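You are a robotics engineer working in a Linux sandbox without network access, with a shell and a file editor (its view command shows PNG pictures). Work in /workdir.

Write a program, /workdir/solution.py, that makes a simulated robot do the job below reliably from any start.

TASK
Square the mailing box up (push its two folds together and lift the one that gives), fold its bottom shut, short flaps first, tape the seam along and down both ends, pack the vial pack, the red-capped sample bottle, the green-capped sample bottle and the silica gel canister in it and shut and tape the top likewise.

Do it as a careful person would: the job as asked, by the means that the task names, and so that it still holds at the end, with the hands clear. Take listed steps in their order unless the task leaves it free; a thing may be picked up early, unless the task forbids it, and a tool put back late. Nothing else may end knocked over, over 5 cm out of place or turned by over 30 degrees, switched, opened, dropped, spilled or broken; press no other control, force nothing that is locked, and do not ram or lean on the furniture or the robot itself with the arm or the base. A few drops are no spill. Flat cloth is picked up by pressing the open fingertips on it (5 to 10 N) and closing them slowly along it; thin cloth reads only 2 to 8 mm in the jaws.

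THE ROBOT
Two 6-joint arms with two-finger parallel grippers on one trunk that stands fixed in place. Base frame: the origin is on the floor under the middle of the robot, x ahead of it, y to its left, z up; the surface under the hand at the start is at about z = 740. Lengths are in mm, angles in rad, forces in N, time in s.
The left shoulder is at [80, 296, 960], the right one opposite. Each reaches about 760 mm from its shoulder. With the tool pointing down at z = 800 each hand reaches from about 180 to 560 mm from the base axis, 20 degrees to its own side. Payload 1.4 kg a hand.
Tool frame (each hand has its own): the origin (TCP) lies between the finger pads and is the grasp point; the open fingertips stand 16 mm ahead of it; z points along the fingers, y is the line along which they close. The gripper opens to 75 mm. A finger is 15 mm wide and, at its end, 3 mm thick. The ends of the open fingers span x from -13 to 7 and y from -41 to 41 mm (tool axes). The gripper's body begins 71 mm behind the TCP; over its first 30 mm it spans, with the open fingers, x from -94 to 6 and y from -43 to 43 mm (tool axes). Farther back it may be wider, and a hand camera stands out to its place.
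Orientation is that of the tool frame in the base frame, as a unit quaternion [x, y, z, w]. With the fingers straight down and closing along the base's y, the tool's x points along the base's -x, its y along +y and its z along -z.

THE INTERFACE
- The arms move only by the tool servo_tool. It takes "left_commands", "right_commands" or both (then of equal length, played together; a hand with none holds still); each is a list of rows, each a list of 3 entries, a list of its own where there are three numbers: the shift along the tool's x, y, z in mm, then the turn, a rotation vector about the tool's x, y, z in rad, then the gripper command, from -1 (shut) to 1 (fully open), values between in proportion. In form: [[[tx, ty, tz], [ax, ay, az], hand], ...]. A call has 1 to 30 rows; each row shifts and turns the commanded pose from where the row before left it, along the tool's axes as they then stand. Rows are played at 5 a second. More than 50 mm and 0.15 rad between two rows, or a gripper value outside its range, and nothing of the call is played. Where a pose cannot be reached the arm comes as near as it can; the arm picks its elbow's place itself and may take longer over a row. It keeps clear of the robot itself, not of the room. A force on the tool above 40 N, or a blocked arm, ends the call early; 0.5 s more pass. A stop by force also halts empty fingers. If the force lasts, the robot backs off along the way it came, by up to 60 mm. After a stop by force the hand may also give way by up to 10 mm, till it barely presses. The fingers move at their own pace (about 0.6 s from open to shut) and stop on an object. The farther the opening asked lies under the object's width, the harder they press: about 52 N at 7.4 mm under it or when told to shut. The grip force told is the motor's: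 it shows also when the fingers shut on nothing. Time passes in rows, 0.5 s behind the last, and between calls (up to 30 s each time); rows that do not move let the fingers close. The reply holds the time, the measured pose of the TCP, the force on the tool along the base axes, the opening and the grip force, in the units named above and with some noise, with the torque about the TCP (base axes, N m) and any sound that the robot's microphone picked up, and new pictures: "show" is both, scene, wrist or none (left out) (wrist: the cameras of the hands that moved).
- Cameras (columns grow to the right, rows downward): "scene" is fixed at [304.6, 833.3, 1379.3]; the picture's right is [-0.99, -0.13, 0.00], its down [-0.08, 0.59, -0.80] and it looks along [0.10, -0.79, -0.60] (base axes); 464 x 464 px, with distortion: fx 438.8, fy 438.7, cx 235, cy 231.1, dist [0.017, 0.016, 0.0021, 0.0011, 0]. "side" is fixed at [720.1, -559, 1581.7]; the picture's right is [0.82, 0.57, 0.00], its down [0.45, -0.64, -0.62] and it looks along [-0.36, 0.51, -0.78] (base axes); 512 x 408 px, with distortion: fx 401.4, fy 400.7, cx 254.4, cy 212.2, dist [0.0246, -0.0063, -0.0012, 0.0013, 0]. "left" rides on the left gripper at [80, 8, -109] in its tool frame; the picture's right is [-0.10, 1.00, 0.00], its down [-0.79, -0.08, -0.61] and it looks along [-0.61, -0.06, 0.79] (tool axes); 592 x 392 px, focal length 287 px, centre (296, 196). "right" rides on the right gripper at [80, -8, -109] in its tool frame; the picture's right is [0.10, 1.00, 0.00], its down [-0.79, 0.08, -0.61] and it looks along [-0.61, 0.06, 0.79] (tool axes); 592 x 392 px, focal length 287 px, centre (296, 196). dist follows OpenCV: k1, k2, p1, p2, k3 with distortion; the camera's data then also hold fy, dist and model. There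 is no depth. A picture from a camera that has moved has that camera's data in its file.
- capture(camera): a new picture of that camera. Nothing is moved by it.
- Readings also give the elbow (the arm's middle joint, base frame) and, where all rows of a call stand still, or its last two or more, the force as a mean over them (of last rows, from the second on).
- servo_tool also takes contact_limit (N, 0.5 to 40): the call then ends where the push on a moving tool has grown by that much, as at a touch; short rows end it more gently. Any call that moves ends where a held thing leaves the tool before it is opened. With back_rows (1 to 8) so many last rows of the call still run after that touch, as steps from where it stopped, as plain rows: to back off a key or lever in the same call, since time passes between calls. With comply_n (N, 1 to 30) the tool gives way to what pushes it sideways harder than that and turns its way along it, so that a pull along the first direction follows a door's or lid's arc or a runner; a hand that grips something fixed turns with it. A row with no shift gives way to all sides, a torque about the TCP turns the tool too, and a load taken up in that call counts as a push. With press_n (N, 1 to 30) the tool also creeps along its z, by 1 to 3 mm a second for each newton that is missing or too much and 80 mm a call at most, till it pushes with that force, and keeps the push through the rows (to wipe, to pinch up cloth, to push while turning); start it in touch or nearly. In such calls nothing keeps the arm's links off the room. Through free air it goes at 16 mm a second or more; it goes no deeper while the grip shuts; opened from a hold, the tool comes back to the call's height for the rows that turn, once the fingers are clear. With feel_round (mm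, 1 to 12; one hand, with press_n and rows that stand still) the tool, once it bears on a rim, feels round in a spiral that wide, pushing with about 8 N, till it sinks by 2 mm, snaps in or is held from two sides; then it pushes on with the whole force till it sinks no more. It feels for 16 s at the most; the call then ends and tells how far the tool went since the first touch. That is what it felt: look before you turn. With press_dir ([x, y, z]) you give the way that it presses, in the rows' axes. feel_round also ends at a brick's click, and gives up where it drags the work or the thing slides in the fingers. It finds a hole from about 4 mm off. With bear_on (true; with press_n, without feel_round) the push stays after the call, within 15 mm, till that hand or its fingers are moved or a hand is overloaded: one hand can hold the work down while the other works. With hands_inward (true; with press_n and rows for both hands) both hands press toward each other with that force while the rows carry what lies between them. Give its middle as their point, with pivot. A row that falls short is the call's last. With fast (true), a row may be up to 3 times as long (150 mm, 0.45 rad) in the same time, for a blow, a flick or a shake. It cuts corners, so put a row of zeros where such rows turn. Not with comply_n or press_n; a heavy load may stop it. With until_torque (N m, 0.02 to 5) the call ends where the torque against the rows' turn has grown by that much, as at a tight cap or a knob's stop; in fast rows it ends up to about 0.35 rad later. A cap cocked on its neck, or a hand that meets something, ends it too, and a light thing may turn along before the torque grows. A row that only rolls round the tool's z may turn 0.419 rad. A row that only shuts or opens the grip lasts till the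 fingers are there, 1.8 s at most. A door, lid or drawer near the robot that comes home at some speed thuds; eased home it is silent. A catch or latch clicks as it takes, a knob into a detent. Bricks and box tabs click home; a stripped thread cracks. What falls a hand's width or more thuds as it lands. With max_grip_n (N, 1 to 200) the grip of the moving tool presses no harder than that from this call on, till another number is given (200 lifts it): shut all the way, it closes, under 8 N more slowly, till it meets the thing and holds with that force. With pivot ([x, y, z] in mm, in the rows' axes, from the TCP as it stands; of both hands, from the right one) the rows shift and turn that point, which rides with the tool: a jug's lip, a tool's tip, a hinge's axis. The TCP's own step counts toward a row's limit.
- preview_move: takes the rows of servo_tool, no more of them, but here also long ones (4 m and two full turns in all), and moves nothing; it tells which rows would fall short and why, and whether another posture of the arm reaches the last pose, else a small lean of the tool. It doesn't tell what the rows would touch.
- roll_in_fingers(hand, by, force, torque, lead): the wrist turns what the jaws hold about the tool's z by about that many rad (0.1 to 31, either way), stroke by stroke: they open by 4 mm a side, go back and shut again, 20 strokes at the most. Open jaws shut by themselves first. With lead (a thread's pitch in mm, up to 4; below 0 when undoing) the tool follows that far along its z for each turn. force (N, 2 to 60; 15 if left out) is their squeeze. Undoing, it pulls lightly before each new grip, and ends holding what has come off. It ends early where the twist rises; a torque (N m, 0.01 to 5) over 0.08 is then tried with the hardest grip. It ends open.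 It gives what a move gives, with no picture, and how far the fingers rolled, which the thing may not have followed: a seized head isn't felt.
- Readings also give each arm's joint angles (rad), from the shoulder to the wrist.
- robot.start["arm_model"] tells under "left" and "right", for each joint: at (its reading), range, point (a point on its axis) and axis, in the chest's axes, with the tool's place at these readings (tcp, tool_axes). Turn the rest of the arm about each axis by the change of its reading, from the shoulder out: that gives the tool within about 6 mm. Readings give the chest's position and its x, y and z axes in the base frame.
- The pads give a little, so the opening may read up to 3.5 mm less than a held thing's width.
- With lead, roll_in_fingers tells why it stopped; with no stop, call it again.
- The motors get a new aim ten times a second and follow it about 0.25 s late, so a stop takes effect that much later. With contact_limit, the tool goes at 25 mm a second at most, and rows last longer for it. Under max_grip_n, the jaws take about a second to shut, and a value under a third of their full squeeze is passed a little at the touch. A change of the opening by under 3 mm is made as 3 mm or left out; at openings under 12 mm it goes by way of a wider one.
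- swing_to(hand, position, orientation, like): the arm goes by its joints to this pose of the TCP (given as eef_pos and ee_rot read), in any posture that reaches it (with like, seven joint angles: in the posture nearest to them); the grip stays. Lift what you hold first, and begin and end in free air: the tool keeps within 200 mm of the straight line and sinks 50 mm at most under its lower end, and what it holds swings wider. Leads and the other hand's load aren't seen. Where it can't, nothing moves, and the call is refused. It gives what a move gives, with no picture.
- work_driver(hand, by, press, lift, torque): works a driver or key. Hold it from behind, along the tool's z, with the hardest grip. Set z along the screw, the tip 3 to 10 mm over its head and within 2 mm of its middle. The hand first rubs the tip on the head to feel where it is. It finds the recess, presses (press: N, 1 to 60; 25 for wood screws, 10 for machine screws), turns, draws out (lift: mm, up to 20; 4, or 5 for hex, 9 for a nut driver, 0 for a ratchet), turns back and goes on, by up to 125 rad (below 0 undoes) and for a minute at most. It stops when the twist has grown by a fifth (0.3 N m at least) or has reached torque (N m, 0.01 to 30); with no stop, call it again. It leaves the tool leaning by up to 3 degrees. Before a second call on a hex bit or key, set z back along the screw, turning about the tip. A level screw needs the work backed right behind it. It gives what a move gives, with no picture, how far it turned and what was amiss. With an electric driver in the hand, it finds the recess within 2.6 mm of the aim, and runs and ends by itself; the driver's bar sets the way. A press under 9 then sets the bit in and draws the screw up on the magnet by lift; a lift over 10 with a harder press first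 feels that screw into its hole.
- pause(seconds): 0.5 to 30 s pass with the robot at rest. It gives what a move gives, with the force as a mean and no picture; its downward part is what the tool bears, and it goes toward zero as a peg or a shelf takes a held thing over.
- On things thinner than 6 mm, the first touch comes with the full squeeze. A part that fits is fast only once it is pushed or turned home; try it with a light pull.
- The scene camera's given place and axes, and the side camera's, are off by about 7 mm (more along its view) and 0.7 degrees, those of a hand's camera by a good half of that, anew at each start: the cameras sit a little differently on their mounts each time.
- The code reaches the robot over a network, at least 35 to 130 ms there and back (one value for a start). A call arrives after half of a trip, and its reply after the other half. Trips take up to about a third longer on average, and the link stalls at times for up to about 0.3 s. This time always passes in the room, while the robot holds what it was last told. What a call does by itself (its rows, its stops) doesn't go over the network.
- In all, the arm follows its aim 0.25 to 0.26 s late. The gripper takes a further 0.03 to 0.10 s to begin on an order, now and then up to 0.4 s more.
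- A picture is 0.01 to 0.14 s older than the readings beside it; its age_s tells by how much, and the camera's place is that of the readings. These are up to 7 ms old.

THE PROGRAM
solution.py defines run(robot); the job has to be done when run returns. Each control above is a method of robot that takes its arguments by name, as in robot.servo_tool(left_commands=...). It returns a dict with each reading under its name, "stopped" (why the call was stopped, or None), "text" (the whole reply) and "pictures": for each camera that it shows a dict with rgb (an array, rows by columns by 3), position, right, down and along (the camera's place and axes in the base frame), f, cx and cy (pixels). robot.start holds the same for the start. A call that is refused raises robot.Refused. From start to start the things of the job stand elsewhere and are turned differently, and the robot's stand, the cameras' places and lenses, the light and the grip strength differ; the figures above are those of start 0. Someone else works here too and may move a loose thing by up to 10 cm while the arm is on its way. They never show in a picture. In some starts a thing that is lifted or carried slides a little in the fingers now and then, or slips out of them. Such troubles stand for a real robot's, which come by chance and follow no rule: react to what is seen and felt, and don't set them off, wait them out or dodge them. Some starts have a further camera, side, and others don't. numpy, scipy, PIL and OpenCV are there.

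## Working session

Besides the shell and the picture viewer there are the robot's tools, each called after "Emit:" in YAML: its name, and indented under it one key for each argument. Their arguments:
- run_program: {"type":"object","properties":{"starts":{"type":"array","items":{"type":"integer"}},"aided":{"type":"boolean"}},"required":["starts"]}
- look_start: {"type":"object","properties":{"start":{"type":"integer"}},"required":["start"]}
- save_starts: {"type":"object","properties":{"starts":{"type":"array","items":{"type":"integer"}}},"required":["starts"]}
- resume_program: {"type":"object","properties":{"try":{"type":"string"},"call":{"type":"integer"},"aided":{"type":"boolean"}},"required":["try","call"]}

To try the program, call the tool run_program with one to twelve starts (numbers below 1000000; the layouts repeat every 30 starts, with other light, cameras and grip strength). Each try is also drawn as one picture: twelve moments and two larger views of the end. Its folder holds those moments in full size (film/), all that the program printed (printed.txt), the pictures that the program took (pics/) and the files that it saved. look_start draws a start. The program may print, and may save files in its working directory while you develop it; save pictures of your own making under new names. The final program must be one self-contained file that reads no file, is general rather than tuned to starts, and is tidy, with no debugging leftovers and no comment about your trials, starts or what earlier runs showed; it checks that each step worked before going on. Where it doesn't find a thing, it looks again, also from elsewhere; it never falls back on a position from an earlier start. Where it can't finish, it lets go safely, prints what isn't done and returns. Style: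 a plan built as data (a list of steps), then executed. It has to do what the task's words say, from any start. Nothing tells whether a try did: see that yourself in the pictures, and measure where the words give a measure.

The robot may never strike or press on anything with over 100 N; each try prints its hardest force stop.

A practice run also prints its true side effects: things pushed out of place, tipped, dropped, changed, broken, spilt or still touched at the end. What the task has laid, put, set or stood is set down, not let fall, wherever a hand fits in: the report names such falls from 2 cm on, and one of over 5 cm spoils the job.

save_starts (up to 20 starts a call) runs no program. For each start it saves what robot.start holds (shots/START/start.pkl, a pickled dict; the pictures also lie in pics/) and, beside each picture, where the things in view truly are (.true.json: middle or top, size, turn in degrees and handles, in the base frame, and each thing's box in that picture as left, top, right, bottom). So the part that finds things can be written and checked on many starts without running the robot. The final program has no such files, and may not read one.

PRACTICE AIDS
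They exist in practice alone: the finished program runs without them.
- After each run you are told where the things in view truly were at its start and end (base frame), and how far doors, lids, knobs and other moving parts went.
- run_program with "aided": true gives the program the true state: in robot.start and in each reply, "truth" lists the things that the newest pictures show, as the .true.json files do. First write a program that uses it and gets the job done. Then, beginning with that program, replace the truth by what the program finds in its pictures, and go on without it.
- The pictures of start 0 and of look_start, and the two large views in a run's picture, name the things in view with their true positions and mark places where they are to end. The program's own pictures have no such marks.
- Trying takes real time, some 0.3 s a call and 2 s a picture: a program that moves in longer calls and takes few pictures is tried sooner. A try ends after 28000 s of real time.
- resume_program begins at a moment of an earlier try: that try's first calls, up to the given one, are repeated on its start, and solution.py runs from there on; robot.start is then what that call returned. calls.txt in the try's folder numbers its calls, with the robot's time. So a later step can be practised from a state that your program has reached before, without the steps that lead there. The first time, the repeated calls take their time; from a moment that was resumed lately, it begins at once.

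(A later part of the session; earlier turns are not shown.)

```bash
cd /workdir && cat src/f_job.py src/g_arrange.py
```

```text
# ---------------------------------------------------------------- the job's state, and looking

VIEWPOINTS = [(270, 220, 1000, 90), (510, 220, 1000, 120), (450, 160, 1060, -90), (270, 400, 1060, -90), (270, 160, 1000, -60)]
TIP = vec(0, 0, 16)


class Job:
    def __init__(self, robot):
        self.rig = Rig(robot)
        self.box = self.table = self.gun_home = self.gun_in_hand = None
        self.things, self.attempt, self.trim = {}, 0, np.zeros(4)


def mirrored(hand, x, y, z):
    """A place given for the left hand, or its mirror image for the right."""
    return vec(x, y * SIDE[hand], z)


def overlook(job, *hands):
    """Takes the hands up and back to where their cameras see the box."""
    target = vec(430, 0, TABLE) if job.box is None else level(job.box.middle, job.box.corners()[..., 2].mean())
    job.rig.travel(**{hand: gazing(hand, mirrored(hand, 200, 290, 1170), target)._replace(grip=OPEN) for hand in hands})


def sure(fit, loose):
    limits = np.r_[2.2, 2.2, 4, 2, 2, 0.9, 3, np.full(8, np.inf)]
    return fit.share > 0.8 and fit.counts[:, 0].sum() > 60 and (fit.doubt < np.maximum(limits, 0.05 * loose)).all()


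def search(job, views, loose, others):
    """Fits the box as it is expected; failing that, in the other shapes that it may have and in places round about."""
    eyes = job.rig.eyes
    fit = eyes.fit(views, job.box, loose)
    if fit.share < 0.8:
        starts = [job.box.changed(np.r_[far * heading(way), 0, 0, 20 * (-1) ** (way // 45) * (far < 60), np.zeros(9)])
                  for far in (45, 95) for way in range(0, 360, 45)]
        rough = max((eyes.fit(views, start, loose * 1.5, (30, 20, 12, 6)) for start in [*others, *starts]), key=lambda f: f.share)
        fit = max(fit, eyes.fit(views, rough.box, loose, (10, 6, 4, 3)), key=lambda f: f.share)
    return fit


def look(job, loose, free=HANDS, others=()):
    """Finds the box again, with one camera after another until that is sure; the free hands may move for it."""
    rig, views = job.rig, []
    for moved in ((), free):
        if moved:
            overlook(job, *moved)
        worth = {}
        for name in moved or (*HANDS, *rig.fixed):
            outlook = rig.outlook(name)
            worth[name] = len(outlook.rim(job.box.corners())[0]) * (norm(outlook.frame[:3, 3] - job.box.middle) > 230)
        for name in sorted((name for name in worth if worth[name] > 30), key=worth.get, reverse=True):
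            views.append(rig.view(name))
            fit = search(job, views, loose, others)
            if sure(fit, loose):
                job.box = fit.box
                return fit
    raise Trouble("the box is not where it should be")


def survey(job):
    """Finds the flat box, and learns the arms' and cameras' errors from pictures of it. Then finds the other things."""
    rig = job.rig
    overlook(job, *HANDS)
    views = [rig.view(name) for name in (*rig.fixed, *HANDS)]
    box = rig.eyes.fit(views, spot_flat_box(views), looseness(25, 6), (40, 24, 16, 10, 6, 4)).box
    box = right_way_round(views, box)
    target = np.clip(flat_place(box)[0], vec(380, -90, 0), vec(500, 90, TABLE))
    for x, y, z, roll in VIEWPOINTS:
        rig.travel(**{hand: gazing(hand, mirrored(hand, x, y, z), target, roll * SIDE[hand]) for hand in HANDS})
        rig.pause(0.5)
        views += [rig.view(hand) for hand in HANDS]
    rig.travel(**{hand: gazing(hand, mirrored(hand, 260, 400, 1130), mirrored(hand, 420, 440, TABLE)) for hand in HANDS})
    rig.pause(0.5)
    views += [rig.view(hand) for hand in HANDS]
    fit = rig.eyes.fit(views, box, looseness(25, 6), (40, 24, 16, 10, 6, 4, 3, 3))
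    if fit.share < 0.8 or (fit.counts[:, 0] < 0.5 * fit.counts[:, 1] - 10).any():
        raise Trouble("the pictures of the flat box do not agree")
    rig.eyes.learn(fit)
    job.box, job.table, job.things = fit.box, bare_table(views), {}
    for kind in (*ITEMS, GUN):
        job.things[kind.name] = find(job, kind, views)
    job.gun_home = job.things[GUN.name]


def find(job, kind, views, near=None):
    """Where a thing stands: by these views, or else by new ones from other places."""
    rig, others = job.rig, [place[:3, 3] for name, place in job.things.items() if name != kind.name]
    hands = sorted(HANDS, key=lambda hand: 0 if near is None else -near[1] * SIDE[hand])
    stations = [(hand, x, y) for hand in hands for x, y in ((400, 330), (540, 150), (300, 130), (520, 480))]
    while True:
        place = spot(kind, views, near, taken=others)
        if place is not None:
            return place
        if not stations:
            raise Trouble(f"the {kind.name} is not in sight")
        hand, x, y = stations.pop(0)
        rig.travel(**{hand: gazing(hand, mirrored(hand, 170 + 0.3 * x, 130 + 0.6 * y, 1170), mirrored(hand, x, y, TABLE))})
        views, near = [rig.view(hand)], None


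# ---------------------------------------------------------------- picking up and setting down

FLAT_PLACE, FLAT_ANGLE = vec(430, -45, TABLE), -90
GRASP_HEIGHT = {VIALS.name: 33, RED.name: 69, GREEN.name: 69, CANISTER.name: 35}
GRASP_WIDTH = {VIALS.name: 45, RED.name: 27, GREEN.name: 27, CANISTER.name: 44, GUN.name: 22}
GUN_REST = pose(vec(480, -420, TABLE), turn(Z, 70))
GUN_BALLS = np.vstack([beads(vec(-180, -24, 29), vec(100, -50, 29), 25, 10), beads(10 * Z, 10 * Z, 62, 1)])
GENTLE, HARD = {"max_grip_n": 18}, {"max_grip_n": 200}


def obstacles(job, but=None):
    """Balls that cover the things on the table."""
    shapes = {VIALS.name: beads(vec(-20, 0, 16), vec(20, 0, 16), 28, 3), CANISTER.name: beads(20 * Z, 20 * Z, 28, 1), GUN.name: GUN_BALLS}
    balls = [beads(-1000 * Z, -1000 * Z, 1, 1)]
    for name, place in job.things.items():
        if name != but:
            shape = shapes.get(name, beads(20 * Z, 52 * Z, 20, 2))
            balls.append(np.c_[carry(place, shape[:, :3]), shape[:, 3]])
    return np.vstack(balls)


def clearance(a, b):
    return (np.linalg.norm(a[:, None, :3] - b[None, :, :3], axis=2) - a[:, None, 3] - b[None, :, 3]).min()


def grasp_pose(job, hand, kind, place, lean=0):
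    """The pose in which the hand holds the thing at that place with most room, and how much room that is."""
    rig, point, others = job.rig, place[:3, 3] + GRASP_HEIGHT[kind.name] * Z, obstacles(job, kind.name)
    outward = azimuth(point - rig.arms[hand].base)
    angles = azimuth(place[:3, 0]) + vec(0, 180) if kind.period else outward + np.arange(-100, 101, 10)

    def room(tool):
        balls = rig.arms[hand].balls(tool, GRASP_WIDTH[kind.name] + 24)
        column = np.hypot(*(balls[-34:, :2] - rig.arms[hand].base[:2]).T) - balls[-34:, 3] - 85
        return min(rig.slack(hand, Goal(tool)), clearance(balls, others) + 4, column.min(), 25) - abs(wrap(azimuth(-tool[:3, 0]) - outward)) / 50

    tool = max((pose(point, turn(Z, angle) @ turn(Y, -lean) @ DOWN) for angle in angles), key=room)
    return tool, room(tool)


def above(job, hand, tool, height, grip=None):
    return Goal(job.rig.within_reach(hand, shifted(tool, height * Z)), grip)


def holds(job, hand, kind):
    return abs(job.rig.width(hand) - GRASP_WIDTH[kind.name]) < 9


def take(job, hand, kind, grasp, squeeze):
    """Shuts the fingers on the thing, having looked at it from close by. `grasp` tells the tool's pose for its place."""
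    rig, wide, height = job.rig, opening(GRASP_WIDTH[kind.name] + 30), 130 if kind is GUN else 75
    tool = grasp(job.things[kind.name])
    for _ in range(4):
        rig.travel(**{hand: above(job, hand, tool, 170, OPEN)})
        rig.move(hold=1, **{hand: above(job, hand, tool, height, OPEN)})
        job.things[kind.name] = place = find(job, kind, [rig.view(hand)], job.things[kind.name][:3, 3])
        before, tool = tool, grasp(place)
        if norm(tool[:3, 3] - before[:3, 3]) < 20 and norm(rig.point(hand) - tool[:3, 3]) < height + 35:
            break
    rig.move(**{hand: above(job, hand, tool, 65, wide)})
    rig.settle(**{hand: Goal(shifted(tool, 36 * Z))})
    rig.play({hand: [(shifted(rig.aim[hand], -36 * Z), None)]}, 10, 4, 1)
    rig.set_grip(hand, SHUT, **squeeze)
    if not holds(job, hand, kind):
        rig.set_grip(hand, OPEN)
        raise Trouble(f"the fingers missed the {kind.name}")
    return tool


def pick(job, hand, kind, lean=0):
    """Lifts the thing. Returns how far above its foot it is held."""
    def grasp(place):
        tool, room = grasp_pose(job, hand, kind, place, lean)
        if room < -6:
            raise Trouble(f"there is no room to take the {kind.name}")
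        return tool

    tool = take(job, hand, kind, grasp, GENTLE)
    height = job.rig.point(hand)[2] - TABLE
    job.rig.move(pace=15, **{hand: [above(job, hand, tool, 30), above(job, hand, tool, 110)]})
    return height


def reaches(job, hand, kind, place):
    """The least lean with which the hand has room to take the thing there, or None."""
    return next((lean for lean in (0, 12, 24, 36, 48) if grasp_pose(job, hand, kind, place, lean)[1] > 2), None)


# ---------------------------------------------------------------- making room

def flat_outline(centre, angle, margin):
    """The chart's cells that the flat box covers there."""
    return (np.abs((Chart.XY - centre[:2]) @ turn(Z, angle)[:2, :2]) < vec(205, 137) + margin).all(-1)


def next_flat_place(centre, angle):
    """Where the next push takes the flat box: it comes away from the back of the table before it turns far."""
    shift, swing = FLAT_PLACE - centre, wrap(FLAT_ANGLE - angle)
    if abs(swing) > 35 and shift[0] < -30:
        swing = 0
    return centre + shift * min(1, 130 / (norm(shift) + 1e-6)), angle + np.clip(swing, -36, 36)


def work_area(job):
    """The cells that the box, the hands and the gun will sweep, widened by a thing's size."""
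    x, y = np.moveaxis(Chart.XY, 2, 0)
    area = (y < 275) & ((y > -345) | (x > 340))
    centre, angle = flat_place(job.box)
    for _ in range(8):
        after, turned = next_flat_place(centre, angle)
        for part in (0, 0.33, 0.67):
            area |= flat_outline(centre + (after - centre) * part, angle + (turned - angle) * part, 50)
        centre, angle = after, turned
    return area


def parking_place(job, hand, kind, lean):
    """A place on bare table, outside the work area, where the hand can set the thing down and take it again."""
    edge = cv2.distanceTransform(job.table.astype(np.uint8), cv2.DIST_L2, 3) * Chart.CELL
    apart = np.min([Chart.distance(ball) - ball[3] for ball in obstacles(job, kind.name)[1:]], 0)
    out = Chart.distance(job.rig.arms[hand].base)
    score = np.minimum(edge, 55) * 2 + np.minimum(apart, 95) - np.abs(out - 340) / 8 - Chart.distance(job.things[kind.name][:3, 3]) / 20
    score[work_area(job) | (edge < (50 if kind.period else 27)) | (apart < 45) | (out < 205) | (out > 470)] = -np.inf
    score[Chart.XY[..., 1] * SIDE[hand] < 0] = -np.inf
    while score.max() > -np.inf:
        point = level(Chart.XY[np.unravel_index(score.argmax(), score.shape)], TABLE)
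        place = pose(point, turn(Z, azimuth(point - job.rig.arms[hand].base)))
        if min(grasp_pose(job, hand, kind, place, angle)[1] for angle in (0, lean)) > 1:
            return place
        score[Chart.distance(point) < 18] = -np.inf
    return None


def park(job, kind):
    """Sets a thing aside if it stands in the way or where it could not be taken upright later."""
    rig, place = job.rig, job.things[kind.name]
    hands = sorted(HANDS, key=lambda hand: -place[1, 3] * SIDE[hand])
    if not work_area(job)[Chart.distance(place[:3, 3]) < (30 if kind.period else 5)].any() and reaches(job, hands[0], kind, place) == 0:
        return
    for hand in hands:
        lean = reaches(job, hand, kind, place)
        target = None if lean is None else parking_place(job, hand, kind, lean)
        if target is not None:
            break
    else:
        raise Trouble(f"there is no place for the {kind.name}")
    height = pick(job, hand, kind, lean)
    tool = shifted(grasp_pose(job, hand, kind, target, lean)[0], (height - GRASP_HEIGHT[kind.name]) * Z)
    rig.travel(pace=30, **{hand: above(job, hand, tool, 115)})
    rig.move(pace=15, **{hand: Goal(shifted(tool, 15 * Z))})
    rig.settle(**{hand: Goal(shifted(tool, -1 * Z))})
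    if not holds(job, hand, kind):
        raise Trouble(f"the {kind.name} slipped out of the fingers")
    rig.set_grip(hand, opening(GRASP_WIDTH[kind.name] + 22))
    job.things[kind.name] = target
    rig.move(pace=20, **{hand: [above(job, hand, tool, 40), above(job, hand, tool, 150)]})


def prodding(job, hand, point, press=0.0, drag=NONE):
    """Shut fingertips at the point, leaning outward as far as the arm needs."""
    out = level(point - job.rig.arms[hand].base)
    lean = np.interp(norm(out), (350, 480, 620), (10, 22, 48))
    return touching(point, axes(unit(out) * sin(lean) - Z * cos(lean), -out), TIP, SHUT, drag - press * Z)


def slide(job, centre, after, swing, offsets, press):
    """Pushes the box over the table with a fingertip of each hand on its top."""
    rig = job.rig

    def points(part):
        return {hand: centre + (after - centre) * part + turn(Z, swing * part) @ offsets[hand] for hand in HANDS}

    def goals(part, force, up=0, pull=0.0, extra=None):
        ahead = points(part + 0.01)
        return {hand: prodding(job, hand, point + up * Z + (extra[hand] if extra else 0), force, pull * unit(ahead[hand] - point + 1e-9))
                for hand, point in points(part).items()}

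    def path(*stages):
        return {hand: [stage[hand] for stage in stages] for hand in HANDS}

    rig.travel(**goals(0, 0, 60))
    rig.move(pace=10, hold=1, **path(goals(0, 0, 6), goals(0, press)))
    starts = {hand: rig.point(hand, TIP) - point for hand, point in points(0).items()}
    rig.move(pace=9, hold=1, **path(*[goals(part, press, pull=0.35 * press) for part in np.linspace(0, 1, 5)]))
    extra = {hand: NONE for hand in HANDS}
    for _ in range(3):
        lags = {hand: level(point + starts[hand] - rig.point(hand, TIP)) for hand, point in points(1).items()}
        if max(map(norm, lags.values())) < 3:
            break
        extra = {hand: extra[hand] + np.clip(lags[hand], -15, 15) for hand in HANDS}
        rig.move(pace=6, hold=1, **goals(1, press, pull=0.35 * press, extra=extra))
    rig.move(pace=12, **path(goals(1, press), goals(1, 0), goals(1, 0, 50)))


def place_flat_box(job):
    for _ in range(7):
        overlook(job, *HANDS)
        look(job, looseness(30, 10))
        centre, angle = flat_place(job.box)
        if norm(centre - FLAT_PLACE) < 16 and abs(wrap(angle - FLAT_ANGLE)) < 5:
            return
        after, turned = next_flat_place(centre, angle)
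        nearer = np.clip(vec(400, 0, TABLE) - centre, -35, 35)
        offsets = {hand: nearer + 10 * Z + turn(Z, (angle - turned) / 2) @ mirrored(hand, 0, 85, 0) for hand in HANDS}
        slide(job, centre, after, turned - angle, offsets, 6)
        job.box = flat_box(after, turned)
    raise Trouble("the flat box will not slide into place")
```

```bash
cd /workdir && cat src/h_box.py src/i_flaps.py
```

```text
# ---------------------------------------------------------------- squaring the box and standing it up

FOLDING_ANGLE = 109
BOTTOM_PLACE, PACKING_PLACE, TIPPING_PLACE = vec(420, -15, TABLE), vec(410, -10, TABLE), vec(480, 0, TABLE)


def square_up(job):
    """The left hand stops one fold. The right pushes the other toward it and lifts it, well past square, as card springs back."""
    rig = job.rig
    centre, angle = flat_place(job.box)
    along, slant, most = heading(angle), (40, 48, 34)[job.attempt % 3], 27 + 3 * min(job.attempt, 2)

    def leaning(lean):
        return axes(along * sin(lean) - Z * cos(lean), cross(along, Z))

    def stop(force, off=0, up=0):
        return touching(centre - (208 + off) * along + up * Z, leaning(slant), TIP, SHUT, force * along - min(9, force) * Z)

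    def span():
        return norm(rig.point("right", TIP - 37.5 * Y) - rig.point("left", TIP))

    def push(force, off=0, up=0):
        return touching(centre + (202 + off) * along + up * Z, leaning(-12), TIP - 37.5 * Y, OPEN, -force * along + np.sign(up - 1) * Z * (force > 0))

    def cradle(shear, press=0, lift=0, up=0):
        """One finger on the upper wall and one behind the fold press it toward the short wall's foot and swing it on."""
        wall = along * cos(shear) + Z * sin(shear)
        point = centre - (38 - max(0, shear - 85) / 3) * along + (2 * CARD + up) * Z + SHORT * wall
        return touching(point, leaning(-12), TIP + 37.5 * Y, OPEN, lift * (Z * cos(shear) - along * sin(shear)) - press * wall)

    def raise_fold(*stages):
        goals = [cradle(shear, press, 3.5) for shear, press in stages]
        rig.move(pace=10, left=[stop(-goal.force @ along) for goal in goals], right=goals)

    if job.box.shear < 60:
        rig.travel(left=stop(0, 17, 130), right=push(0, 23, 130))
        rig.move(left=stop(0, 17, 40), right=push(0, 23, 40))
        rig.move(pace=8, left=[stop(0, 14, -3), stop(0, -8, -3)], right=push(0, 25, -4))
        rig.move(pace=10, hold=1, left=stop(10), right=push(10))
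        centre, flat = centre + along * ((rig.point("left", TIP) - centre) @ along + 203), span()
        for force in (19, most):
            rig.move(pace=12, left=stop(force), right=push(force))
        rig.move(pace=6, hold=3, left=stop(most), right=push(most, -1, 28))
        raise_fold((20, 20), (30, 14), (45, 10))
        tell(f"span {span()-flat:.0f}")
        if span() > flat - 14:
            rig.move(pace=10, left=[stop(7), stop(0, 20), stop(0, 20, 90)], right=[push(7), push(0, 20), push(0, 20, 90)])
            raise Trouble("the fold did not give")
        raise_fold((60, 8), (75, 8), (90, 8), (105, 8))
        tell(f"span {span()-flat:.0f}")
        rig.move(pace=10, left=stop(0), right=cradle(105, 8, 2))
        rig.move(pace=15, left=[stop(0, 30, 25), stop(0, 65, 130), stop(0, 90, 230)])
        overlook(job, "left")
    else:
        rig.travel(right=cradle(job.box.shear, up=70))
        rig.move(pace=10, right=[cradle(job.box.shear), cradle(job.box.shear, 9), cradle(105, 9, 2)])
    rig.move(pace=10, right=[cradle(shear, 4, 4) for shear in (115, 125, 135, 142)])
    rig.pause(5)
    tell("over")
    rig.move(pace=10, right=[cradle(shear) for shear in range(135, 89, -15)] + [cradle(88, up=45)])
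    overlook(job, "right")
    job.box = replace(job.box, shear=88.0)
    look(job, looseness(25, 8, 15), others=[replace(job.box, shear=shear) for shear in (2.2, 30.0, 60.0)])
    if job.box.shear < 78:
        raise Trouble("the box has not come up square")


def stand_up(job, place):
    """Pinches the upper flap at the near end and tips the box up onto its far end."""
    rig, box = job.rig, job.box
    half = WALL_HEIGHTS[0] / 2 + (FLAP if box.flaps[0, 0] < 45 else 3)
    start, first = level(box.middle, TABLE), azimuth(-box.frame[:3, 2])
    pinch = axes(heading(-32), heading(58))

    def at(tip, pitch, up=0, back=0, grip=None):
        frame = turn(Z, first + wrap(FOLDING_ANGLE - 90 - first) * tip / 90) @ turn(Y, tip)
        middle = start + (place - start) * tip / 90 + (half * sin(tip) + 87 * cos(tip) + up) * Z
        return touching(middle + frame @ vec(-111, 20, 85), frame @ turn(Y, pitch) @ pinch, back * Z, grip)

    rig.travel(left=at(0, 22, 80, 55, 0.0))
    rig.move(left=at(0, 22, 0, 55))
    rig.move(pace=10, hold=1, left=at(0, 22, 5))
    rig.set_grip("left", SHUT, **HARD)
    if not 1 < rig.width("left") < 8:
        rig.move(left=at(0, 22, 0, 60, 0.0))
        raise Trouble("the fingers missed the flap")
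    rig.move(pace=15, swing=6, left=[at(tip, max(5, 22 - tip / 2), 15) for tip in range(15, 91, 15)])
    rig.move(pace=6, hold=1, left=at(90, 2.5, -3))
    rig.set_grip("left", 0.0)
    rig.move(pace=15, left=at(90, 0, 20, 70))
    overlook(job, *HANDS)
    job.box = upright_box(place, FOLDING_ANGLE, np.array([box.flaps[0], np.zeros(4)]))
    look(job, looseness(25, 10, 5, upper=[8] * 4))


def lid(box):
    """The frame on the upright box's top: x along the seam toward the left hand, y toward the robot."""
    return box.frame @ pose(WALL_HEIGHTS[0] / 2 * Z)


def on_box(job, point, rotation, tip, grip=None, force=NONE):
    """Like touching, but in the axes of the box's top."""
    frame = lid(job.box)
    return touching(carry(frame, point), frame[:3, :3] @ rotation, tip, grip, frame[:3, :3] @ force)


def face_robot(job):
    """Slides the taped box to where both hands reach its end walls."""
    for _ in range(5):
        frame = lid(job.box)
        centre, angle = frame[:3, 3] + 2 * Z, azimuth(frame[:3, 0])
        if norm(level(centre - TIPPING_PLACE)) < 22 and abs(angle - 90) < 7:
            return
        after = level(TIPPING_PLACE, centre[2])
        slide(job, centre, after, 90 - angle, {hand: 85 * SIDE[hand] * frame[:3, 0] + 15 * frame[:3, 1] for hand in HANDS}, 5)
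        overlook(job, *HANDS)
        job.box = upright_box(after, 90, job.box.flaps)
        look(job, looseness(25, 10))
    raise Trouble("the box will not slide into place")


def tip_over(job):
    """Lifts the box between two fingertips, off its middle, so that it swings onto its side with the open end nearest."""
    rig, frame = job.rig, lid(job.box)
    start, first = carry(frame, vec(0, 60, -50)), azimuth(frame[:3, 0])
    top, end = level(start, 990) + 20 * X, level(start, 884) + 35 * X

    def both(*stages):
        return {hand: [at(hand, *stage) for stage in stages] for hand in HANDS}

    def at(hand, point, roll, force=0, gap=0):
        inward, way = -SIDE[hand] * heading(first), heading(first - 90) * cos(50) - Z * sin(50)
        rotation = axes(way * cos(78) + inward * sin(78), -way) @ turn(Z, SIDE[hand] * (128 - roll))
        return touching(point - (124.5 + gap) * inward, rotation, TIP, SHUT, force * inward + 0.6 * Z * (force > 0))

    rig.travel(**{hand: at(hand, start + 110 * Z, 0, 0, 40) for hand in HANDS})
    rig.move(pace=20, **both((start, 0, 0, 30)))
    rig.settle(**{hand: at(hand, start, 0, 0, 10) for hand in HANDS})
    rig.move(pace=8, hold=1, **both((start, 0, 11)))
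    rig.move(pace=8, swing=4.5, hold=3, **both((top, 75, 11)))
    tell("top")
    rig.move(pace=8, swing=4.5, hold=1, **both((end, 90, 11)))
    rig.move(pace=10, **both((end, 90, 0, 30), (end + 110 * Z, 90, 0, 40)))
    overlook(job, *HANDS)
    upright, back = job.box, heading(first + 90)
    job.box = Box(pose(level(end, TABLE + CARD + SHORT / 2), axes(back, cross(Z, back))), 90.0, upright.flaps[::-1])
    look(job, looseness(25, 10, 5), others=[upright])
    if job.box.frame[2, 2] > 0.5:
        raise Trouble("the box has not tipped over")


# ---------------------------------------------------------------- folding the flaps

TAPING_PLACE, TAPING_ANGLE = vec(430, -105, TABLE), 130
FAR, NEAR = 0, 2


def with_flaps(box, angles):
    """The box with some of its upper flaps at new angles."""
    flaps = box.flaps.copy()
    flaps[1, list(angles)] = list(angles.values())
    return replace(box, flaps=flaps)


def fold_short_flaps(job):
    """Both hands fold a short flap each, keeping pace so that the box stays put, and crease it far down into the box."""
    rig = job.rig

    def at(hand, angle, force=0.0, gap=0.0, up=0.0):
        inward = -SIDE[hand] * X
        lean, radius = np.interp(angle, (0, 45, 90, 135, 170), (12, 24, 38, 28, 4)), np.interp(angle, (90, 135), (68, 60))
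        twist = np.interp(angle, (0, 45, 90, 135), (10, 5, -10, -5)) * (hand == "right")
        way, face = inward * sin(angle) + Z * cos(angle), Z * sin(angle) - inward * cos(angle)
        gap += 2 + (FLAP - radius) * np.tan(np.radians(max(0, 43 - lean - angle)))
        return on_box(job, -LONG / 2 * inward + (up - 4) * Z + radius * way + gap * face,
                      turn(face, twist) @ axes(inward * sin(lean) - Z * cos(lean), -inward),
                      vec(np.interp(angle + lean, (80, 100), (-13, 7)), 0, 16), 0.2, -force * face)

    def folded(hand):
        return min(range(-10, 171, 2), key=lambda angle: norm(at(hand, angle).tool[:3, 3] - rig.point(hand)))

    rig.travel(**{hand: at(hand, 0, 0, 35, 25) for hand in HANDS})
    rig.move(pace=12, **{hand: at(hand, 0, 0, 12) for hand in HANDS})
    aim, forces = 0, {hand: 2.0 for hand in HANDS}
    for _ in range(18):
        rig.move(pace=8, hold=1, **{hand: at(hand, aim, forces[hand]) for hand in HANDS})
        angles = {hand: folded(hand) for hand in HANDS}
        forces = {hand: np.clip(forces[hand] + 0.2 * (aim - angles[hand]), 1, 14) for hand in HANDS}
        if min(angles.values()) > 84:
            break
        aim = sum(angles.values()) / 2 + 16
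    rig.move(pace=10, hold=2, **{hand: [at(hand, angle, 4) for angle in range(105, 166, 15)] for hand in HANDS})
    rig.pause(10)
    reached = min(map(folded, HANDS))
    tell(f"n{_} reached {[folded(h) for h in HANDS]}")
    rig.move(pace=12, **{hand: [at(hand, angle, 0, 3) for angle in range(165, 74, -15)] + [at(hand, 60, 0, 10, 35)] for hand in HANDS})
    overlook(job, *HANDS)
    job.box = with_flaps(job.box, {1: 92, 3: 92})
    look(job, looseness(20, 8, 5, upper=(8, 0, 8, 0)))
    if reached < 145:
        raise Trouble("a short flap did not go all the way down")


def flap_pinch(job, side, angle, back=0.0, press=0.0, up=0.0, grip=None):
    """The left hand's hold on the end of a long flap that stands at that angle."""
    inward = Y if side == FAR else -Y
    roll, lead = (turn(cross(Z, inward), a) for a in (angle, angle + 5 * (press > 0)))
    point = -SHORT / 2 * inward + roll @ vec(102, 0, 58) + up * Z
    return on_box(job, point, lead @ axes(-X * cos(20) - Z * sin(20), -Z), back * Z, grip, -press * Z)


def pinch_long_flap(job, side):
    rig, angle = job.rig, job.box.flaps[1, side]
    rig.travel(left=flap_pinch(job, side, angle, 65, up=45, grip=0.0))
    rig.move(left=flap_pinch(job, side, angle, 55))
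    rig.settle(left=flap_pinch(job, side, angle))
    rig.set_grip("left", SHUT, **HARD)
    if not 1 < rig.width("left") < 8:
        rig.move(left=flap_pinch(job, side, angle, 60, grip=0.0))
        raise Trouble("the fingers missed the flap")


def turn_for_taping(job):
    """Carries the pinched box to where the tape gun reaches all of its seam."""
    start, first, path = job.box.middle, azimuth(job.box.frame[:3, 0]), []
    for part, up in ((0, 4), (0.25, 4), (0.5, 4), (0.75, 4), (1, 4), (1, 0)):
        job.box = upright_box(start + (TAPING_PLACE - start) * part, first + (TAPING_ANGLE - first) * part, job.box.flaps)
        path.append(flap_pinch(job, FAR, job.box.flaps[1, FAR], up=up))
    job.rig.move(pace=12, swing=3.5, hold=2, left=path)
    look(job, looseness(15, 8, 5, upper=(8, 0, 5, 0)), ("right",))


def fold_long_flap(job, side):
    """Rolls a long flap down over the short ones and creases it. It springs back half way."""
    rig = job.rig
    pinch_long_flap(job, side)
    if side == FAR:
        turn_for_taping(job)
    first = job.box.flaps[1, side]
    rig.move(pace=8, swing=4.5, hold=1, left=[flap_pinch(job, side, angle, press=7) for angle in np.linspace(first, 78, 6)])
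    rig.pause(10)
    tell("rolled")
    rig.move(pace=10, hold=1, left=[flap_pinch(job, side, 60, press=3), flap_pinch(job, side, 46, press=1)])
    rig.set_grip("left", -0.4)
    rig.move(pace=12, left=[flap_pinch(job, side, 46, 60), flap_pinch(job, side, 46, 65, up=60)])
    overlook(job, "left")
    before, job.box = job.box, with_flaps(job.box, {side: 46})
    look(job, looseness(15, 6, 5, upper=(12, 0, 12, 0)), others=[before])
    if job.box.flaps[1, side] < 33:
        raise Trouble("a long flap has not folded")
```

```bash
cd /workdir && cat src/j_tape.py src/k_pack.py src/z_plan.py src/dev.py; cat bd; cat tmp/dv.py
```

```text
# ---------------------------------------------------------------- the tape gun

HANDLE, ROLLER, GUN_MIDDLE = vec(-100, -24.5, 29), vec(106.5, -58, 31), vec(-15, -12.5, 24)
GUN_WEIGHT = 4.6
TAPING_GRASP = pose(HANDLE + 3 * X, axes(-Z, X))
ROLL_RIMS = ((55.0, 1), (39.5, -1))
HALFWAY = pose(vec(450, -450, 1080), turn(Z, 20) @ turn(Y, -60) @ DOWN)


def gun_pose(job):
    return job.rig.tool("right") @ job.gun_in_hand


def bearing_gun(job, gun, force=NONE):
    """The goal that has the gun in that pose, bears its weight and pushes with its roller."""
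    roller, weight = carry(gun, ROLLER), GUN_WEIGHT * Z
    return Goal(gun @ inverse(job.gun_in_hand), None, force + weight, roller, cross(carry(gun, GUN_MIDDLE) - roller, weight) / 1000)


def gun_above(job, place, height):
    return bearing_gun(job, above(job, "right", place @ inverse(job.gun_in_hand), height).tool @ job.gun_in_hand)


def measure_gun(job, on_table=False):
    """Fits the rims of the roll of tape to the hand's own picture. On the table the gun lies level; in the air it may tilt."""
    rig, view = job.rig, job.rig.view("right")
    gun, ways = gun_pose(job), np.array([heading(angle) for angle in range(110, 251, 2)])
    rims = np.vstack([ways * radius + GUN.height * Z for radius, _ in ROLL_RIMS])
    outward = np.vstack([ways * sign for _, sign in ROLL_RIMS])
    freedoms = np.eye(6)[[0, 1, 2 if on_table else 4]]
    if on_table:
        gun = gun @ pose(HANDLE) @ pose(NONE, turn(Y, np.degrees(gun[2, 0]))) @ pose(-HANDLE)

    def moved(twist):
        return gun @ pose(HANDLE) @ nudge(twist) @ pose(-HANDLE)

    for reach in (60, 40, 20, 10, 5, 4):
        pixels = view.project(carry(gun, rims))
        normals = view.project(carry(gun, rims + outward)) - pixels
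        normals /= np.linalg.norm(normals, axis=1, keepdims=True)
        offsets = view.find_edges(pixels, normals, reach)
        found = np.isfinite(offsets) & (pixels[:, 1] > 5)
        if found.sum() < 25:
            raise Trouble("the gun does not sit in the hand as it should")
        rates = np.array([((view.project(carry(moved(f * 0.01), rims)) - pixels) * normals).sum(1) / 0.01 for f in freedoms]).T
        gun = moved(np.linalg.lstsq(rates[found], offsets[found], rcond=None)[0] @ freedoms)
    job.gun_in_hand = inverse(rig.tool("right")) @ gun


def take_gun(job, grasp):
    rig = job.rig
    tool = take(job, "right", GUN, lambda place: place @ grasp, HARD)
    job.gun_in_hand = inverse(rig.tool("right")) @ shifted(rig.tool("right") @ inverse(grasp), (tool[2, 3] - rig.point("right")[2]) * Z)
    if grasp is TAPING_GRASP:
        measure_gun(job, on_table=True)
    rig.held = np.c_[carry(job.gun_in_hand, GUN_BALLS[:, :3]), GUN_BALLS[:, 3]]
    rig.move(pace=12, right=[gun_above(job, job.things[GUN.name], height) for height in (25, 100)])


def lay_gun(job, place):
    rig = job.rig
    rig.travel(pace=25, right=gun_above(job, place, 100))
    if not holds(job, "right", GUN):
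        raise Trouble("the gun slipped out of the fingers")
    rig.move(pace=15, right=gun_above(job, place, 30))
    rig.settle(right=gun_above(job, place, 14))
    tool = place @ inverse(job.gun_in_hand)
    rig.move(pace=6, hold=1, right=[bearing_gun(job, place), Goal(tool)])
    rig.set_grip("right", opening(60))
    job.things[GUN.name], job.gun_in_hand, rig.held = place, None, rig.held[:0]
    rig.move(pace=20, right=[above(job, "right", tool, 50), above(job, "right", tool, 150)])


def move_gun(job, home):
    """Carries the gun between its home and the place where the hand can take it the way round that taping needs."""
    rig, target = job.rig, job.gun_home if home else GUN_REST
    grasps = [pose(HANDLE - 5 * X, turn(Y, -lean) @ DOWN) for lean in (0, 10, 20, 30, 40)]
    take_gun(job, max(grasps, key=lambda g: min(6, *[rig.slack("right", Goal(p @ g)) for p in (job.things[GUN.name], target)])))
    lay_gun(job, target)


# ---------------------------------------------------------------- taping

def roll_to(job, along, height, lean, push=0.0, press=0.0, pace=8):
    """Leads the gun's roller to a place on the line of the seam. Returns where it got to, in the axes of the box's top."""
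    frame, attitude = lid(job.box), axes(Y, -X * sin(lean) - Z * cos(lean))
    gun = frame @ pose(vec(along, job.trim[0], height), turn(job.trim[1:]) @ attitude) @ pose(-ROLLER)
    goal = bearing_gun(job, gun, frame[:3, :3] @ vec(push, 0, -press))
    if pace:
        job.rig.move(pace=pace, swing=3.5 * pace / 8, hold=2, right=goal)
    else:
        job.rig.travel(pace=30, right=goal)
    reached = inverse(frame) @ gun_pose(job)
    roller = carry(reached, ROLLER)
    job.trim = np.clip(job.trim - 0.5 * np.r_[roller[1], rotvec(reached[:3, :3] @ attitude.T)], -vec(25, 8, 8, 8), vec(25, 8, 8, 8))
    gtell(job, (along, height, lean, push, press), roller)
    return roller


def seam_hold(job, along, force, up=0.0, lean=55):
    """The left hand's open fingers hold both long flaps down."""
    return on_box(job, vec(along, 0, 2 + up), axes(-X * sin(lean) - Z * cos(lean), X), vec(7, 0, 16), OPEN, -force * Z)


def edge_hold(job, force, up=0.0):
    """The left hand's shut fingers hold the box down beside the tape's lane."""
    way = heading(-50)
    return on_box(job, vec(95, -68, 2 + up), axes(-way * sin(45) - Z * cos(45), -way), vec(-7, 0, 16), SHUT, -force * Z)


def tape_seam(job):
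    rig = job.rig
    take_gun(job, TAPING_GRASP)
    rig.travel(pace=25, right=bearing_gun(job, HALFWAY @ job.gun_in_hand))
    rig.travel(left=seam_hold(job, 145, 0, 85))
    rig.move(left=seam_hold(job, 75, 0, 75))
    for up, force in ((30, 3), (10, 6), (0, 13)):
        rig.move(pace=8, hold=1, left=seam_hold(job, 75, force, up))
    rig.move(pace=10, left=seam_hold(job, 80, 14, 0, 40))
    rig.move(pace=10, hold=1, left=seam_hold(job, 85, 19, 0, 30))
    job.box, job.trim = with_flaps(job.box, {FAR: 90, NEAR: 90}), np.zeros(4)
    tell("held")
    roll_to(job, -185, 30, -35, pace=0)
    measure_gun(job)
    roll_to(job, -165, -55, -40, pace=16)
    roll_to(job, -165, -58, -40)
    for height in (-60, -48, -25, -5):
        wall = roll_to(job, -138, height, -40, 3.5)[0]
    for height in range(3, 50, 5):
        if roll_to(job, -138, height, -40, 3.5)[0] > wall + 11:
            break
    for stage in ((-112, 14, -35, 2, 4), (-95, 14, -25, 1, 7), (-70, 14, -10, 0, 8), (-40, 14, 0, 0, 8), (-10, 14, 5, 0, 8)):
        roll_to(job, *stage)
    rig.move(pace=12, left=[seam_hold(job, 85, 0, 0, 30), seam_hold(job, 90, 0, 45, 30)])
    rig.travel(left=edge_hold(job, 0, 45))
    rig.move(pace=12, left=edge_hold(job, 0, 10))
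    for force in (8, 16):
        rig.move(pace=10, hold=1, left=edge_hold(job, force))
    for stage in ((20, 14, 10, 0, 8), (50, 14, 10, 0, 8), (80, 14, 10, 0, 8), (105, 14, 30, 0, 7), (115, 14, 48, 0, 6),
                  (134, 0, 65, -2), (134, -5, 74, -2), (134, -12, 74, -3), (134, -12, 74, -6), (134, -25, 74, -6),
                  (134, -35, 74, -6), (134, -48, 62, -6), (134, -60, 62, -6)):
        roll_to(job, *stage)
    for lean in (50, 40, 34, 28, 20):
        rig.heard.clear()
        roll_to(job, 134, -60, lean, -4)
        if any("snap" in sound for sound in rig.heard):
            break
    roll_to(job, 170, -60, 25)
    roll_to(job, 175, 50, 15, pace=16)
    roll_to(job, 0, 90, 0, pace=24)
    rig.move(pace=15, left=[edge_hold(job, 0), edge_hold(job, 0, 90)])
    rig.travel(pace=25, right=bearing_gun(job, HALFWAY @ job.gun_in_hand))
    overlook(job, "left")
    measure_gun(job)
    lay_gun(job, GUN_REST)
    overlook(job, "right")
    look(job, looseness(15, 8, 5, upper=(8, 0, 8, 0)))


# ---------------------------------------------------------------- packing

FLOOR = TABLE + 7
BERTHS = {VIALS.name: (0, -35), RED.name: (-17, -21), GREEN.name: (18, 3), CANISTER.name: (-21, 34)}


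def in_box(job, hand, along, across, height):
    """The tool pointing down into the box, closing across it."""
    frame = lid(job.box)
    return pose(level(carry(frame, vec(along, across, 0)), FLOOR + height), axes(-Z, SIDE[hand] * frame[:3, 0]))


def pack(job, kind):
    """Stands the thing near the middle of the box, where the short flaps will pass it."""
    rig, place = job.rig, job.things[kind.name]
    hand = "left" if place[1, 3] > 0 else "right"
    height = pick(job, hand, kind)
    tool = in_box(job, hand, *BERTHS[kind.name], height)
    rig.move(**{hand: above(job, hand, rig.tool(hand), 110)})
    rig.travel(pace=30, **{hand: above(job, hand, tool, 215)})
    if not holds(job, hand, kind):
        raise Trouble(f"the {kind.name} slipped out of the fingers")
    rig.move(pace=15, **{hand: [above(job, hand, tool, up) for up in (170, 130, 95)]})
    rig.settle(**{hand: above(job, hand, tool, 75)})
    rig.move(pace=10, **{hand: above(job, hand, tool, 40)})
    rig.settle(**{hand: Goal(shifted(tool, 8 * Z))})
    rig.play({hand: [(shifted(rig.aim[hand], -10 * Z), None)]}, 5, 4, 1)
    rig.set_grip(hand, opening(GRASP_WIDTH[kind.name] + 10))
    del job.things[kind.name]
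    if kind is VIALS:
        rig.move(pace=12, **{hand: Goal(shifted(tool, 40 * Z))})
        rig.move(pace=12, hold=2, **{hand: Goal(in_box(job, hand, 0, 5, 75), SHUT)})
        rig.move(pace=8, hold=1, **{hand: [Goal(in_box(job, hand, 0, across, 32)) for across in (5, -37)]})
        tool = in_box(job, hand, 0, -20, 32)
    rig.move(pace=15, **{hand: [above(job, hand, tool, up) for up in (0, 40, 80, 130, 200)]})
    overlook(job, hand)
    itell(job)


# ---------------------------------------------------------------- the plan

Step = namedtuple("Step", "name act arguments tries", defaults=((), 3))


def shutting(end):
    return [Step(f"{end}: fold the short flaps", fold_short_flaps),
            Step(f"{end}: fold the far long flap", fold_long_flap, (FAR,)),
            Step(f"{end}: fold the near long flap", fold_long_flap, (NEAR,)),
            Step(f"{end}: tape the seam", tape_seam)]


PLAN = [
    Step("find the box and the things", survey),
    *[Step(f"make room: {kind.name}", park, (kind,)) for kind in ITEMS],
    Step("slide the flat box into reach", place_flat_box),
    Step("lay the tape gun ready", move_gun, (False,)),
    Step("square the box up", square_up),
    Step("stand it bottom up", stand_up, (BOTTOM_PLACE,)),
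    *shutting("bottom"),
    Step("turn the box to face the robot", face_robot),
    Step("tip it onto its side", tip_over),
    Step("stand it on its bottom", stand_up, (PACKING_PLACE,)),
    *[Step(f"pack the {kind.name}", pack, (kind,)) for kind in ITEMS],
    *shutting("top"),
    Step("put the tape gun back", move_gun, (True,)),
]


def execute(job, steps):
    for number, step in enumerate(steps):
        for job.attempt in range(step.tries):
            try:
                step.act(job, *step.arguments)
                break
            except Trouble as trouble:
                print(f"{step.name}: {trouble}")
                return
        else:
            print("Not done:", "; ".join(step.name for step in steps[number:]))
            return


def run(robot):
    execute(Job(robot), PLAN)


# ================= DEV =================
import pickle, base64, time, traceback
np.set_printoptions(precision=1,suppress=True,linewidth=220)
LOG=[]; SNAP=[]; TR={}; VIEWS=[]; BASE=0; RESUME=None; ONLY=None; UPTO=None; FITS=[]
def _pack(o):
    if isinstance(o,Spy): return {'__spy':1}
    if isinstance(o,tuple) and hasattr(o,'_fields'): return {'__nt':type(o).__name__,'v':[_pack(x) for x in o]}
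    if isinstance(o,Kind): return {'__k':o.name}
    if isinstance(o,dict) and 'rgb' in o: return dict(o,rgb=None,__shape=o['rgb'].shape)
    if isinstance(o,dict): return {k:_pack(v) for k,v in o.items() if k not in(('pictures','truth','arm_model') if 'text' in o else ())}
    if isinstance(o,(list,tuple)): return type(o)(_pack(x) for x in o)
    if hasattr(o,'__dict__') and type(o).__name__ in globals(): return {'__c':type(o).__name__,'v':_pack(o.__dict__)}
    return o
def _unpack(o,spy):
    if isinstance(o,dict):
        if '__spy' in o: return spy
        if '__k' in o: return [k for k in (*ITEMS,GUN) if k.name==o['__k']][0]
        if '__shape' in o: return dict(o,rgb=np.zeros(o['__shape'],np.uint8))
        if '__nt' in o: return globals()[o['__nt']](*[_unpack(x,spy) for x in o['v']])
        if '__c' in o:
            x=object.__new__(globals()[o['__c']]); x.__dict__.update(_unpack(o['v'],spy)); return x
        return {k:_unpack(v,spy) for k,v in o.items()}
    if isinstance(o,(list,tuple)): return type(o)(_unpack(x,spy) for x in o)
    return o
class Spy:
    def __init__(s,r): s._r=r; s.start=r.start; s.Refused=r.Refused; s._take('start',r.start)
    def _take(s,n,r):
        LOG.append((n,{k:v for k,v in r.items() if k not in('pictures','arm_model')},JOB and dict(JOB.rig.aim)))
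        for t in r.get('truth') or []: TR[t['name'].replace('mailing box ','')]=dict(t,at=len(LOG))
        if r.get('stopped'): print('  !stop',BASE+len(LOG)-1,r['stopped'][:150])
    def __getattr__(s,n):
        def f(**k):
            try: r=getattr(s._r,n)(**k)
            except s.Refused: LOG.append((n,{},None)); raise
            s._take(n,r); return r
        return f
JOB=None
_view=Rig.view
def _v(self,name):
    v=_view(self,name); v.no=BASE+len(LOG)-1; VIEWS.append((v.no,name,v.reading,self.reply.get(name+'_width'),v.balls,self.eyes.errors.copy())); return v
Rig.view=_v
_fit=Eyes.fit
def _f(self,views,box,loose,*a,**k):
    r=_fit(self,views,box,loose,*a,**k); FITS.append(([getattr(v,'no',0) for v in views],_pack(box),loose,_pack(r.box),r.share,r.counts)); return r
Eyes.fit=_f
def sh(n): return ''.join(w[0] for w in n.split())
def truebox():
    """true frame origin and long axis from the newest truth"""
    m=TR.get('mailing box'); k=max((TR[n] for n in('back wall','left wall','right wall') if n in TR),key=lambda t:t['at'],default=None)
    if not m or not k: return None
    fl=max((TR[n] for n in('front bottom flap','front top flap','back bottom flap','back top flap') if n in TR),key=lambda t:t['at'])
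    z=-vec(*k['axis']) if 0 else vec(*k['axis']); x=heading(m['yaw']) if abs(fl['axis'][2])<.05 else vec(*fl['axis']); return vec(*m['centre']),x,z
def T(tag='',cams=None):
    if JOB is None: return
    for c in (JOB.rig.fixed if cams is None else cams): JOB.rig.view(c)
    tell(tag)
def tell(tag=''):
    b=JOB.box; o=''; t=truebox() if TR else None
    if b is not None:
        o=f"box {b.frame[:3,3].round()} az{azimuth(b.frame[:3,0]):.0f} sh{b.shear:.0f} fl{b.flaps[1].round()}"
        if t:
            w=b.corners()[:4].mean(1)[[0,2]]; e=min((t[0]-x for x in w),key=norm); o+=f" err{e.round()} {wrap(azimuth(t[1])-azimuth(b.frame[:3,0]),180):.1f}"
    print(f"[{BASE+len(LOG)-1} t{JOB.rig.reply['time_s']:.0f}] {tag}",o,' '.join(f"{sh(n)}={t['now']:.0f}" for n,t in TR.items() if 'now' in t and abs(t['now'])>3 and n not in('right wall','back wall')))
def truelid():
    t=truebox(); b=JOB.box
    if not t: return lid(b)
    x=level(t[1]); x=unit(x)*np.sign(x@b.frame[:3,0]); n=cross(Z,x); c=t[0]-86.75*n*np.sign((t[0]-b.middle)@n)
    return pose(c+50.5*Z,axes(Z,x))
def gtrue(job):
    from scipy.optimize import least_squares
    t=TR['blue tape gun']; c=vec(*t['centre']); v=vec(*t['handles'][0])-c; G0=gun_pose(job)[:3,:3]
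    def res(w):
        G=turn(w)@G0; hz=np.hypot(*G[:2,0])
        return np.r_[(G@vec(-94,-16.8,0)-v)/.5,(np.degrees(np.arccos(G[2,2]))-t['tilt'])/.4,wrap(azimuth(G[:,0])-t['yaw'])*hz/.4,w/3]
    G=turn(least_squares(res,np.zeros(3)+.01).x)@G0; return pose(c+G@vec(35,7.5,-29),G)
GT=[0]
def gtell(job,cmd,roller):
    h=''.join(l[7] for e in LOG[GT[0]:] for l in e[1].get('text','').split('\n') if l.startswith('heard')); GT[0]=len(LOG); o=''
    if 'blue tape gun' in TR:
        g=inverse(truelid())@gtrue(job); o=f"{carry(g,ROLLER).round()} l{np.degrees(np.arctan2(-g[0,0],-g[2,0])):.0f} sk{g[0,2]*57:.0f} ti{g[2,2]*57:.0f}"
    if VERB: print(' ',*cmd,roller.round(),o,h)
VERB=True
def itell(job):
    if TR: f=inverse(truelid()); print('   ',[(k.name[0],carry(f,vec(*TR[k.name]['centre'])).round(),TR[k.name].get('tilt')) for k in ITEMS if k.name in TR and k.name not in job.things])
def run(robot):
    global JOB
    spy=Spy(robot); first=0; t0=time.time()
    if RESUME: name,st,tr=pickle.loads(base64.b64decode(RESUME)); JOB=_unpack(st,spy); TR.update({k:dict(v,at=0) for k,v in tr.items()}); first=[s.name for s in PLAN].index(name) if name else 0; JOB.rig.eyes.arms=JOB.rig.arms
    else: JOB=Job(spy)
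    steps=PLAN[first:]
    if UPTO: steps=steps[:[UPTO in s.name for s in steps].index(True)+1]
    def wrapstep(s):
        def act(job,*a):
            SNAP.append((BASE+len(LOG)-1,s.name,_pack(job),dict(TR)))
            r=s.act(job,*a); tell(s.name[:22]); return r
        return s._replace(act=act)
    try:
        if ONLY: globals()[ONLY](JOB)
        else: execute(JOB,[wrapstep(s) for s in steps])
        SNAP.append((BASE+len(LOG)-1,PLAN[first+len(steps)].name if first+len(steps)<len(PLAN) and not ONLY else None,_pack(JOB),dict(TR)))
    except Exception: print(traceback.format_exc()[-900:])
    finally: pickle.dump(dict(log=LOG,snap=SNAP,views=VIEWS,fits=FITS,base=BASE),open('log.pkl','wb')); print('real',round(time.time()-t0),'s',len(VIEWS),'pics')
#!/usr/bin/env python3
"""bd [final] [run=N[:start] from=namepart|end[#k]] [as=step] [upto=namepart] [x=file only=fn]"""
import sys,glob,pickle,base64,py_compile
A=dict(a.split('=',1) if '=' in a else (a,1) for a in sys.argv[1:])
s=''.join(open(f).read() for f in sorted(glob.glob('/workdir/src/?_*.py')))
if 'final' not in A:
    s+=open('/workdir/src/dev.py').read()
    if 'x' in A: s+=open(A['x']).read()
    if 'only' in A: s+=f"\nONLY={A['only']!r}\n"
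    if 'upto' in A: s+=f"\nUPTO={A['upto']!r}\n"
    if 'run' in A:
        r,*st=A['run'].split(':'); d=glob.glob(f"/workdir/runs/{int(r):03d}_"+(f"start{st[0]}" if st else "*"))[0]; L=pickle.load(open(d+'/log.pkl','rb')); f,*k=A['from'].split('#')
        n,name,st,tr=L['snap'][-1] if f=='end' else [x for x in L['snap'] if x[1] and f in x[1]][int(k[0]) if k else 0]
        name=A.get('as',name)
        print('resume',d.split('/')[-1],n,name,'|',open(d+'/calls.txt').read().split('\n')[n-1][:80])
        s+=f"\nRESUME={base64.b64encode(pickle.dumps((name,st,tr)))!r}\nBASE={n}\n"
open('/workdir/solution.py','w').write(s); py_compile.compile('/workdir/solution.py',doraise=True)
import pickle,json,glob,sys,time,os
for f in sorted(glob.glob('/workdir/src/?_*.py'))+['/workdir/src/dev.py']: exec(compile(open(f).read(),f,'exec'))
arms={h:Arm(h) for h in HANDS}
def rd(st,h): return pose(st[h+'_eef_pos'],Rotation.from_quat(st[h+'_ee_rot']).as_matrix())
def mkview(st,n,pic):
    balls=np.vstack([arms[h].balls(rd(st,h),st[h+'_width']) for h in HANDS if h!=n])
    v=View(n,pic,rd(st,n) if n in HANDS else None,balls)
    if n in HANDS: v.hide_gripper(st[n+'_width'])
    return v
def shot(s):
    st=pickle.load(open(f'/workdir/shots/{s}/start.pkl','rb')); T={}
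    for f in glob.glob(f'/workdir/shots/{s}/pics/*.true.json'):
        for t in json.load(open(f))['things']: T[t['name'].replace('mailing box ','')]=t
    return st,T,[mkview(st,n,p) for n,p in st['pictures'].items()]
def rundir(r):
    r,*s=str(r).split(':'); return glob.glob(f'/workdir/runs/{int(r):03d}_'+(f'start{s[0]}' if s else '*'))[0]
class Run:
    def __init__(s,r):
        s.d=rundir(r); s.__dict__.update(pickle.load(open(s.d+'/log.pkl','rb'))); s.V={v[0]:v for v in s.views}
        fs=sorted(f for f in glob.glob(s.d+'/pics/*.png') if '/000_' not in f); fs=fs[len(fs)-len(s.views):]; s.files=dict(zip(s.V,fs))
    def view(s,no,cal=True):
        _,name,reading,w,balls,err=s.V[no]; f=s.files[no]; assert name in f,(f,name); c=json.load(open(f[:-4]+'.json')); c['rgb']=cv2.imread(f)[...,::-1].copy()
        v=View(name,c,reading,balls); v.no=no
        if name in HANDS: v.hide_gripper(w)
        if cal: E=Eyes({h:Arm(h) for h in HANDS}); E.errors=err; v.frame=E.camera(v)
        return v
    def truth(s,upto=10**9):
        T={}
        for e in s.log[:upto-s.base+1]:
            for t in e[1].get('truth') or []: T[t['name'].replace('mailing box ','')]=t
        return T
    def job(s,k=-1):
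        j=_unpack(s.snap[k][2],None); j.rig.eyes.arms=j.rig.arms; return j
def draw(v,box,k=2):
    im=cv2.resize(v.rgb,None,fx=k,fy=k,interpolation=cv2.INTER_CUBIC)
    c=box.corners() if isinstance(box,Box) else box; m,n,e=v.rim(c)
    if len(m):
        px=v.project(m@c.reshape(-1,3)); o=v.find_edges(px,n,3)
        for p,x in zip(px,o): cv2.circle(im,tuple(((p+.5)*k-.5).round().astype(int)),max(1,k//2+1),(0,255,0) if abs(x)<1 else (255,255,0) if abs(x)<3 else (255,0,0),-1)
    return im
def mont(ims,cols,sc=1,out='/workdir/tmp/m.png'):
    h=max(i.shape[0] for i in ims); w=max(i.shape[1] for i in ims); W=np.zeros((h*((len(ims)+cols-1)//cols),w*cols,3),np.uint8)
    for k,i in enumerate(ims): W[k//cols*h:k//cols*h+i.shape[0],k%cols*w:k%cols*w+i.shape[1]]=i
    cv2.imwrite(out,cv2.resize(W,None,fx=sc,fy=sc,interpolation=cv2.INTER_AREA)[...,::-1])
def trueflat(T):
    m=T.get('mailing box')
    if m: return flat_box(vec(*m['centre'])+85*heading(m['yaw']),m['yaw'])
    k=T.get('back wall') or T['left wall']; a=azimuth(vec(*k['axis']))+90; return flat_box(vec(*k['centre'])+(-85 if 'back wall' in T else 120)*heading(a),a)
def clearance(a,b): return (np.linalg.norm(a[:,None,:3]-b[None,:,:3],axis=2)-a[:,None,3]-b[None,:,3]).min()
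def ortho(v,c,yaw,z,W=120,H=120,s=2):
    a,b=np.meshgrid(np.arange(W*s)/s-W/2,H/2-np.arange(H*s)/s); P=level(c,z)+a[...,None]*heading(yaw)+b[...,None]*heading(yaw+90)
    return v.sample(v.rgb,v.project(P)).copy()
def gridon(im,s=2,step=20):
    H,W=im.shape[:2]
    for x in range(-400,401,step):
        for y in range(-400,401,step): cv2.circle(im,(int(W/2+x*s),int(H/2+y*s)),2 if x==y==0 else 1,(0,255,0),-1)
    return im
```

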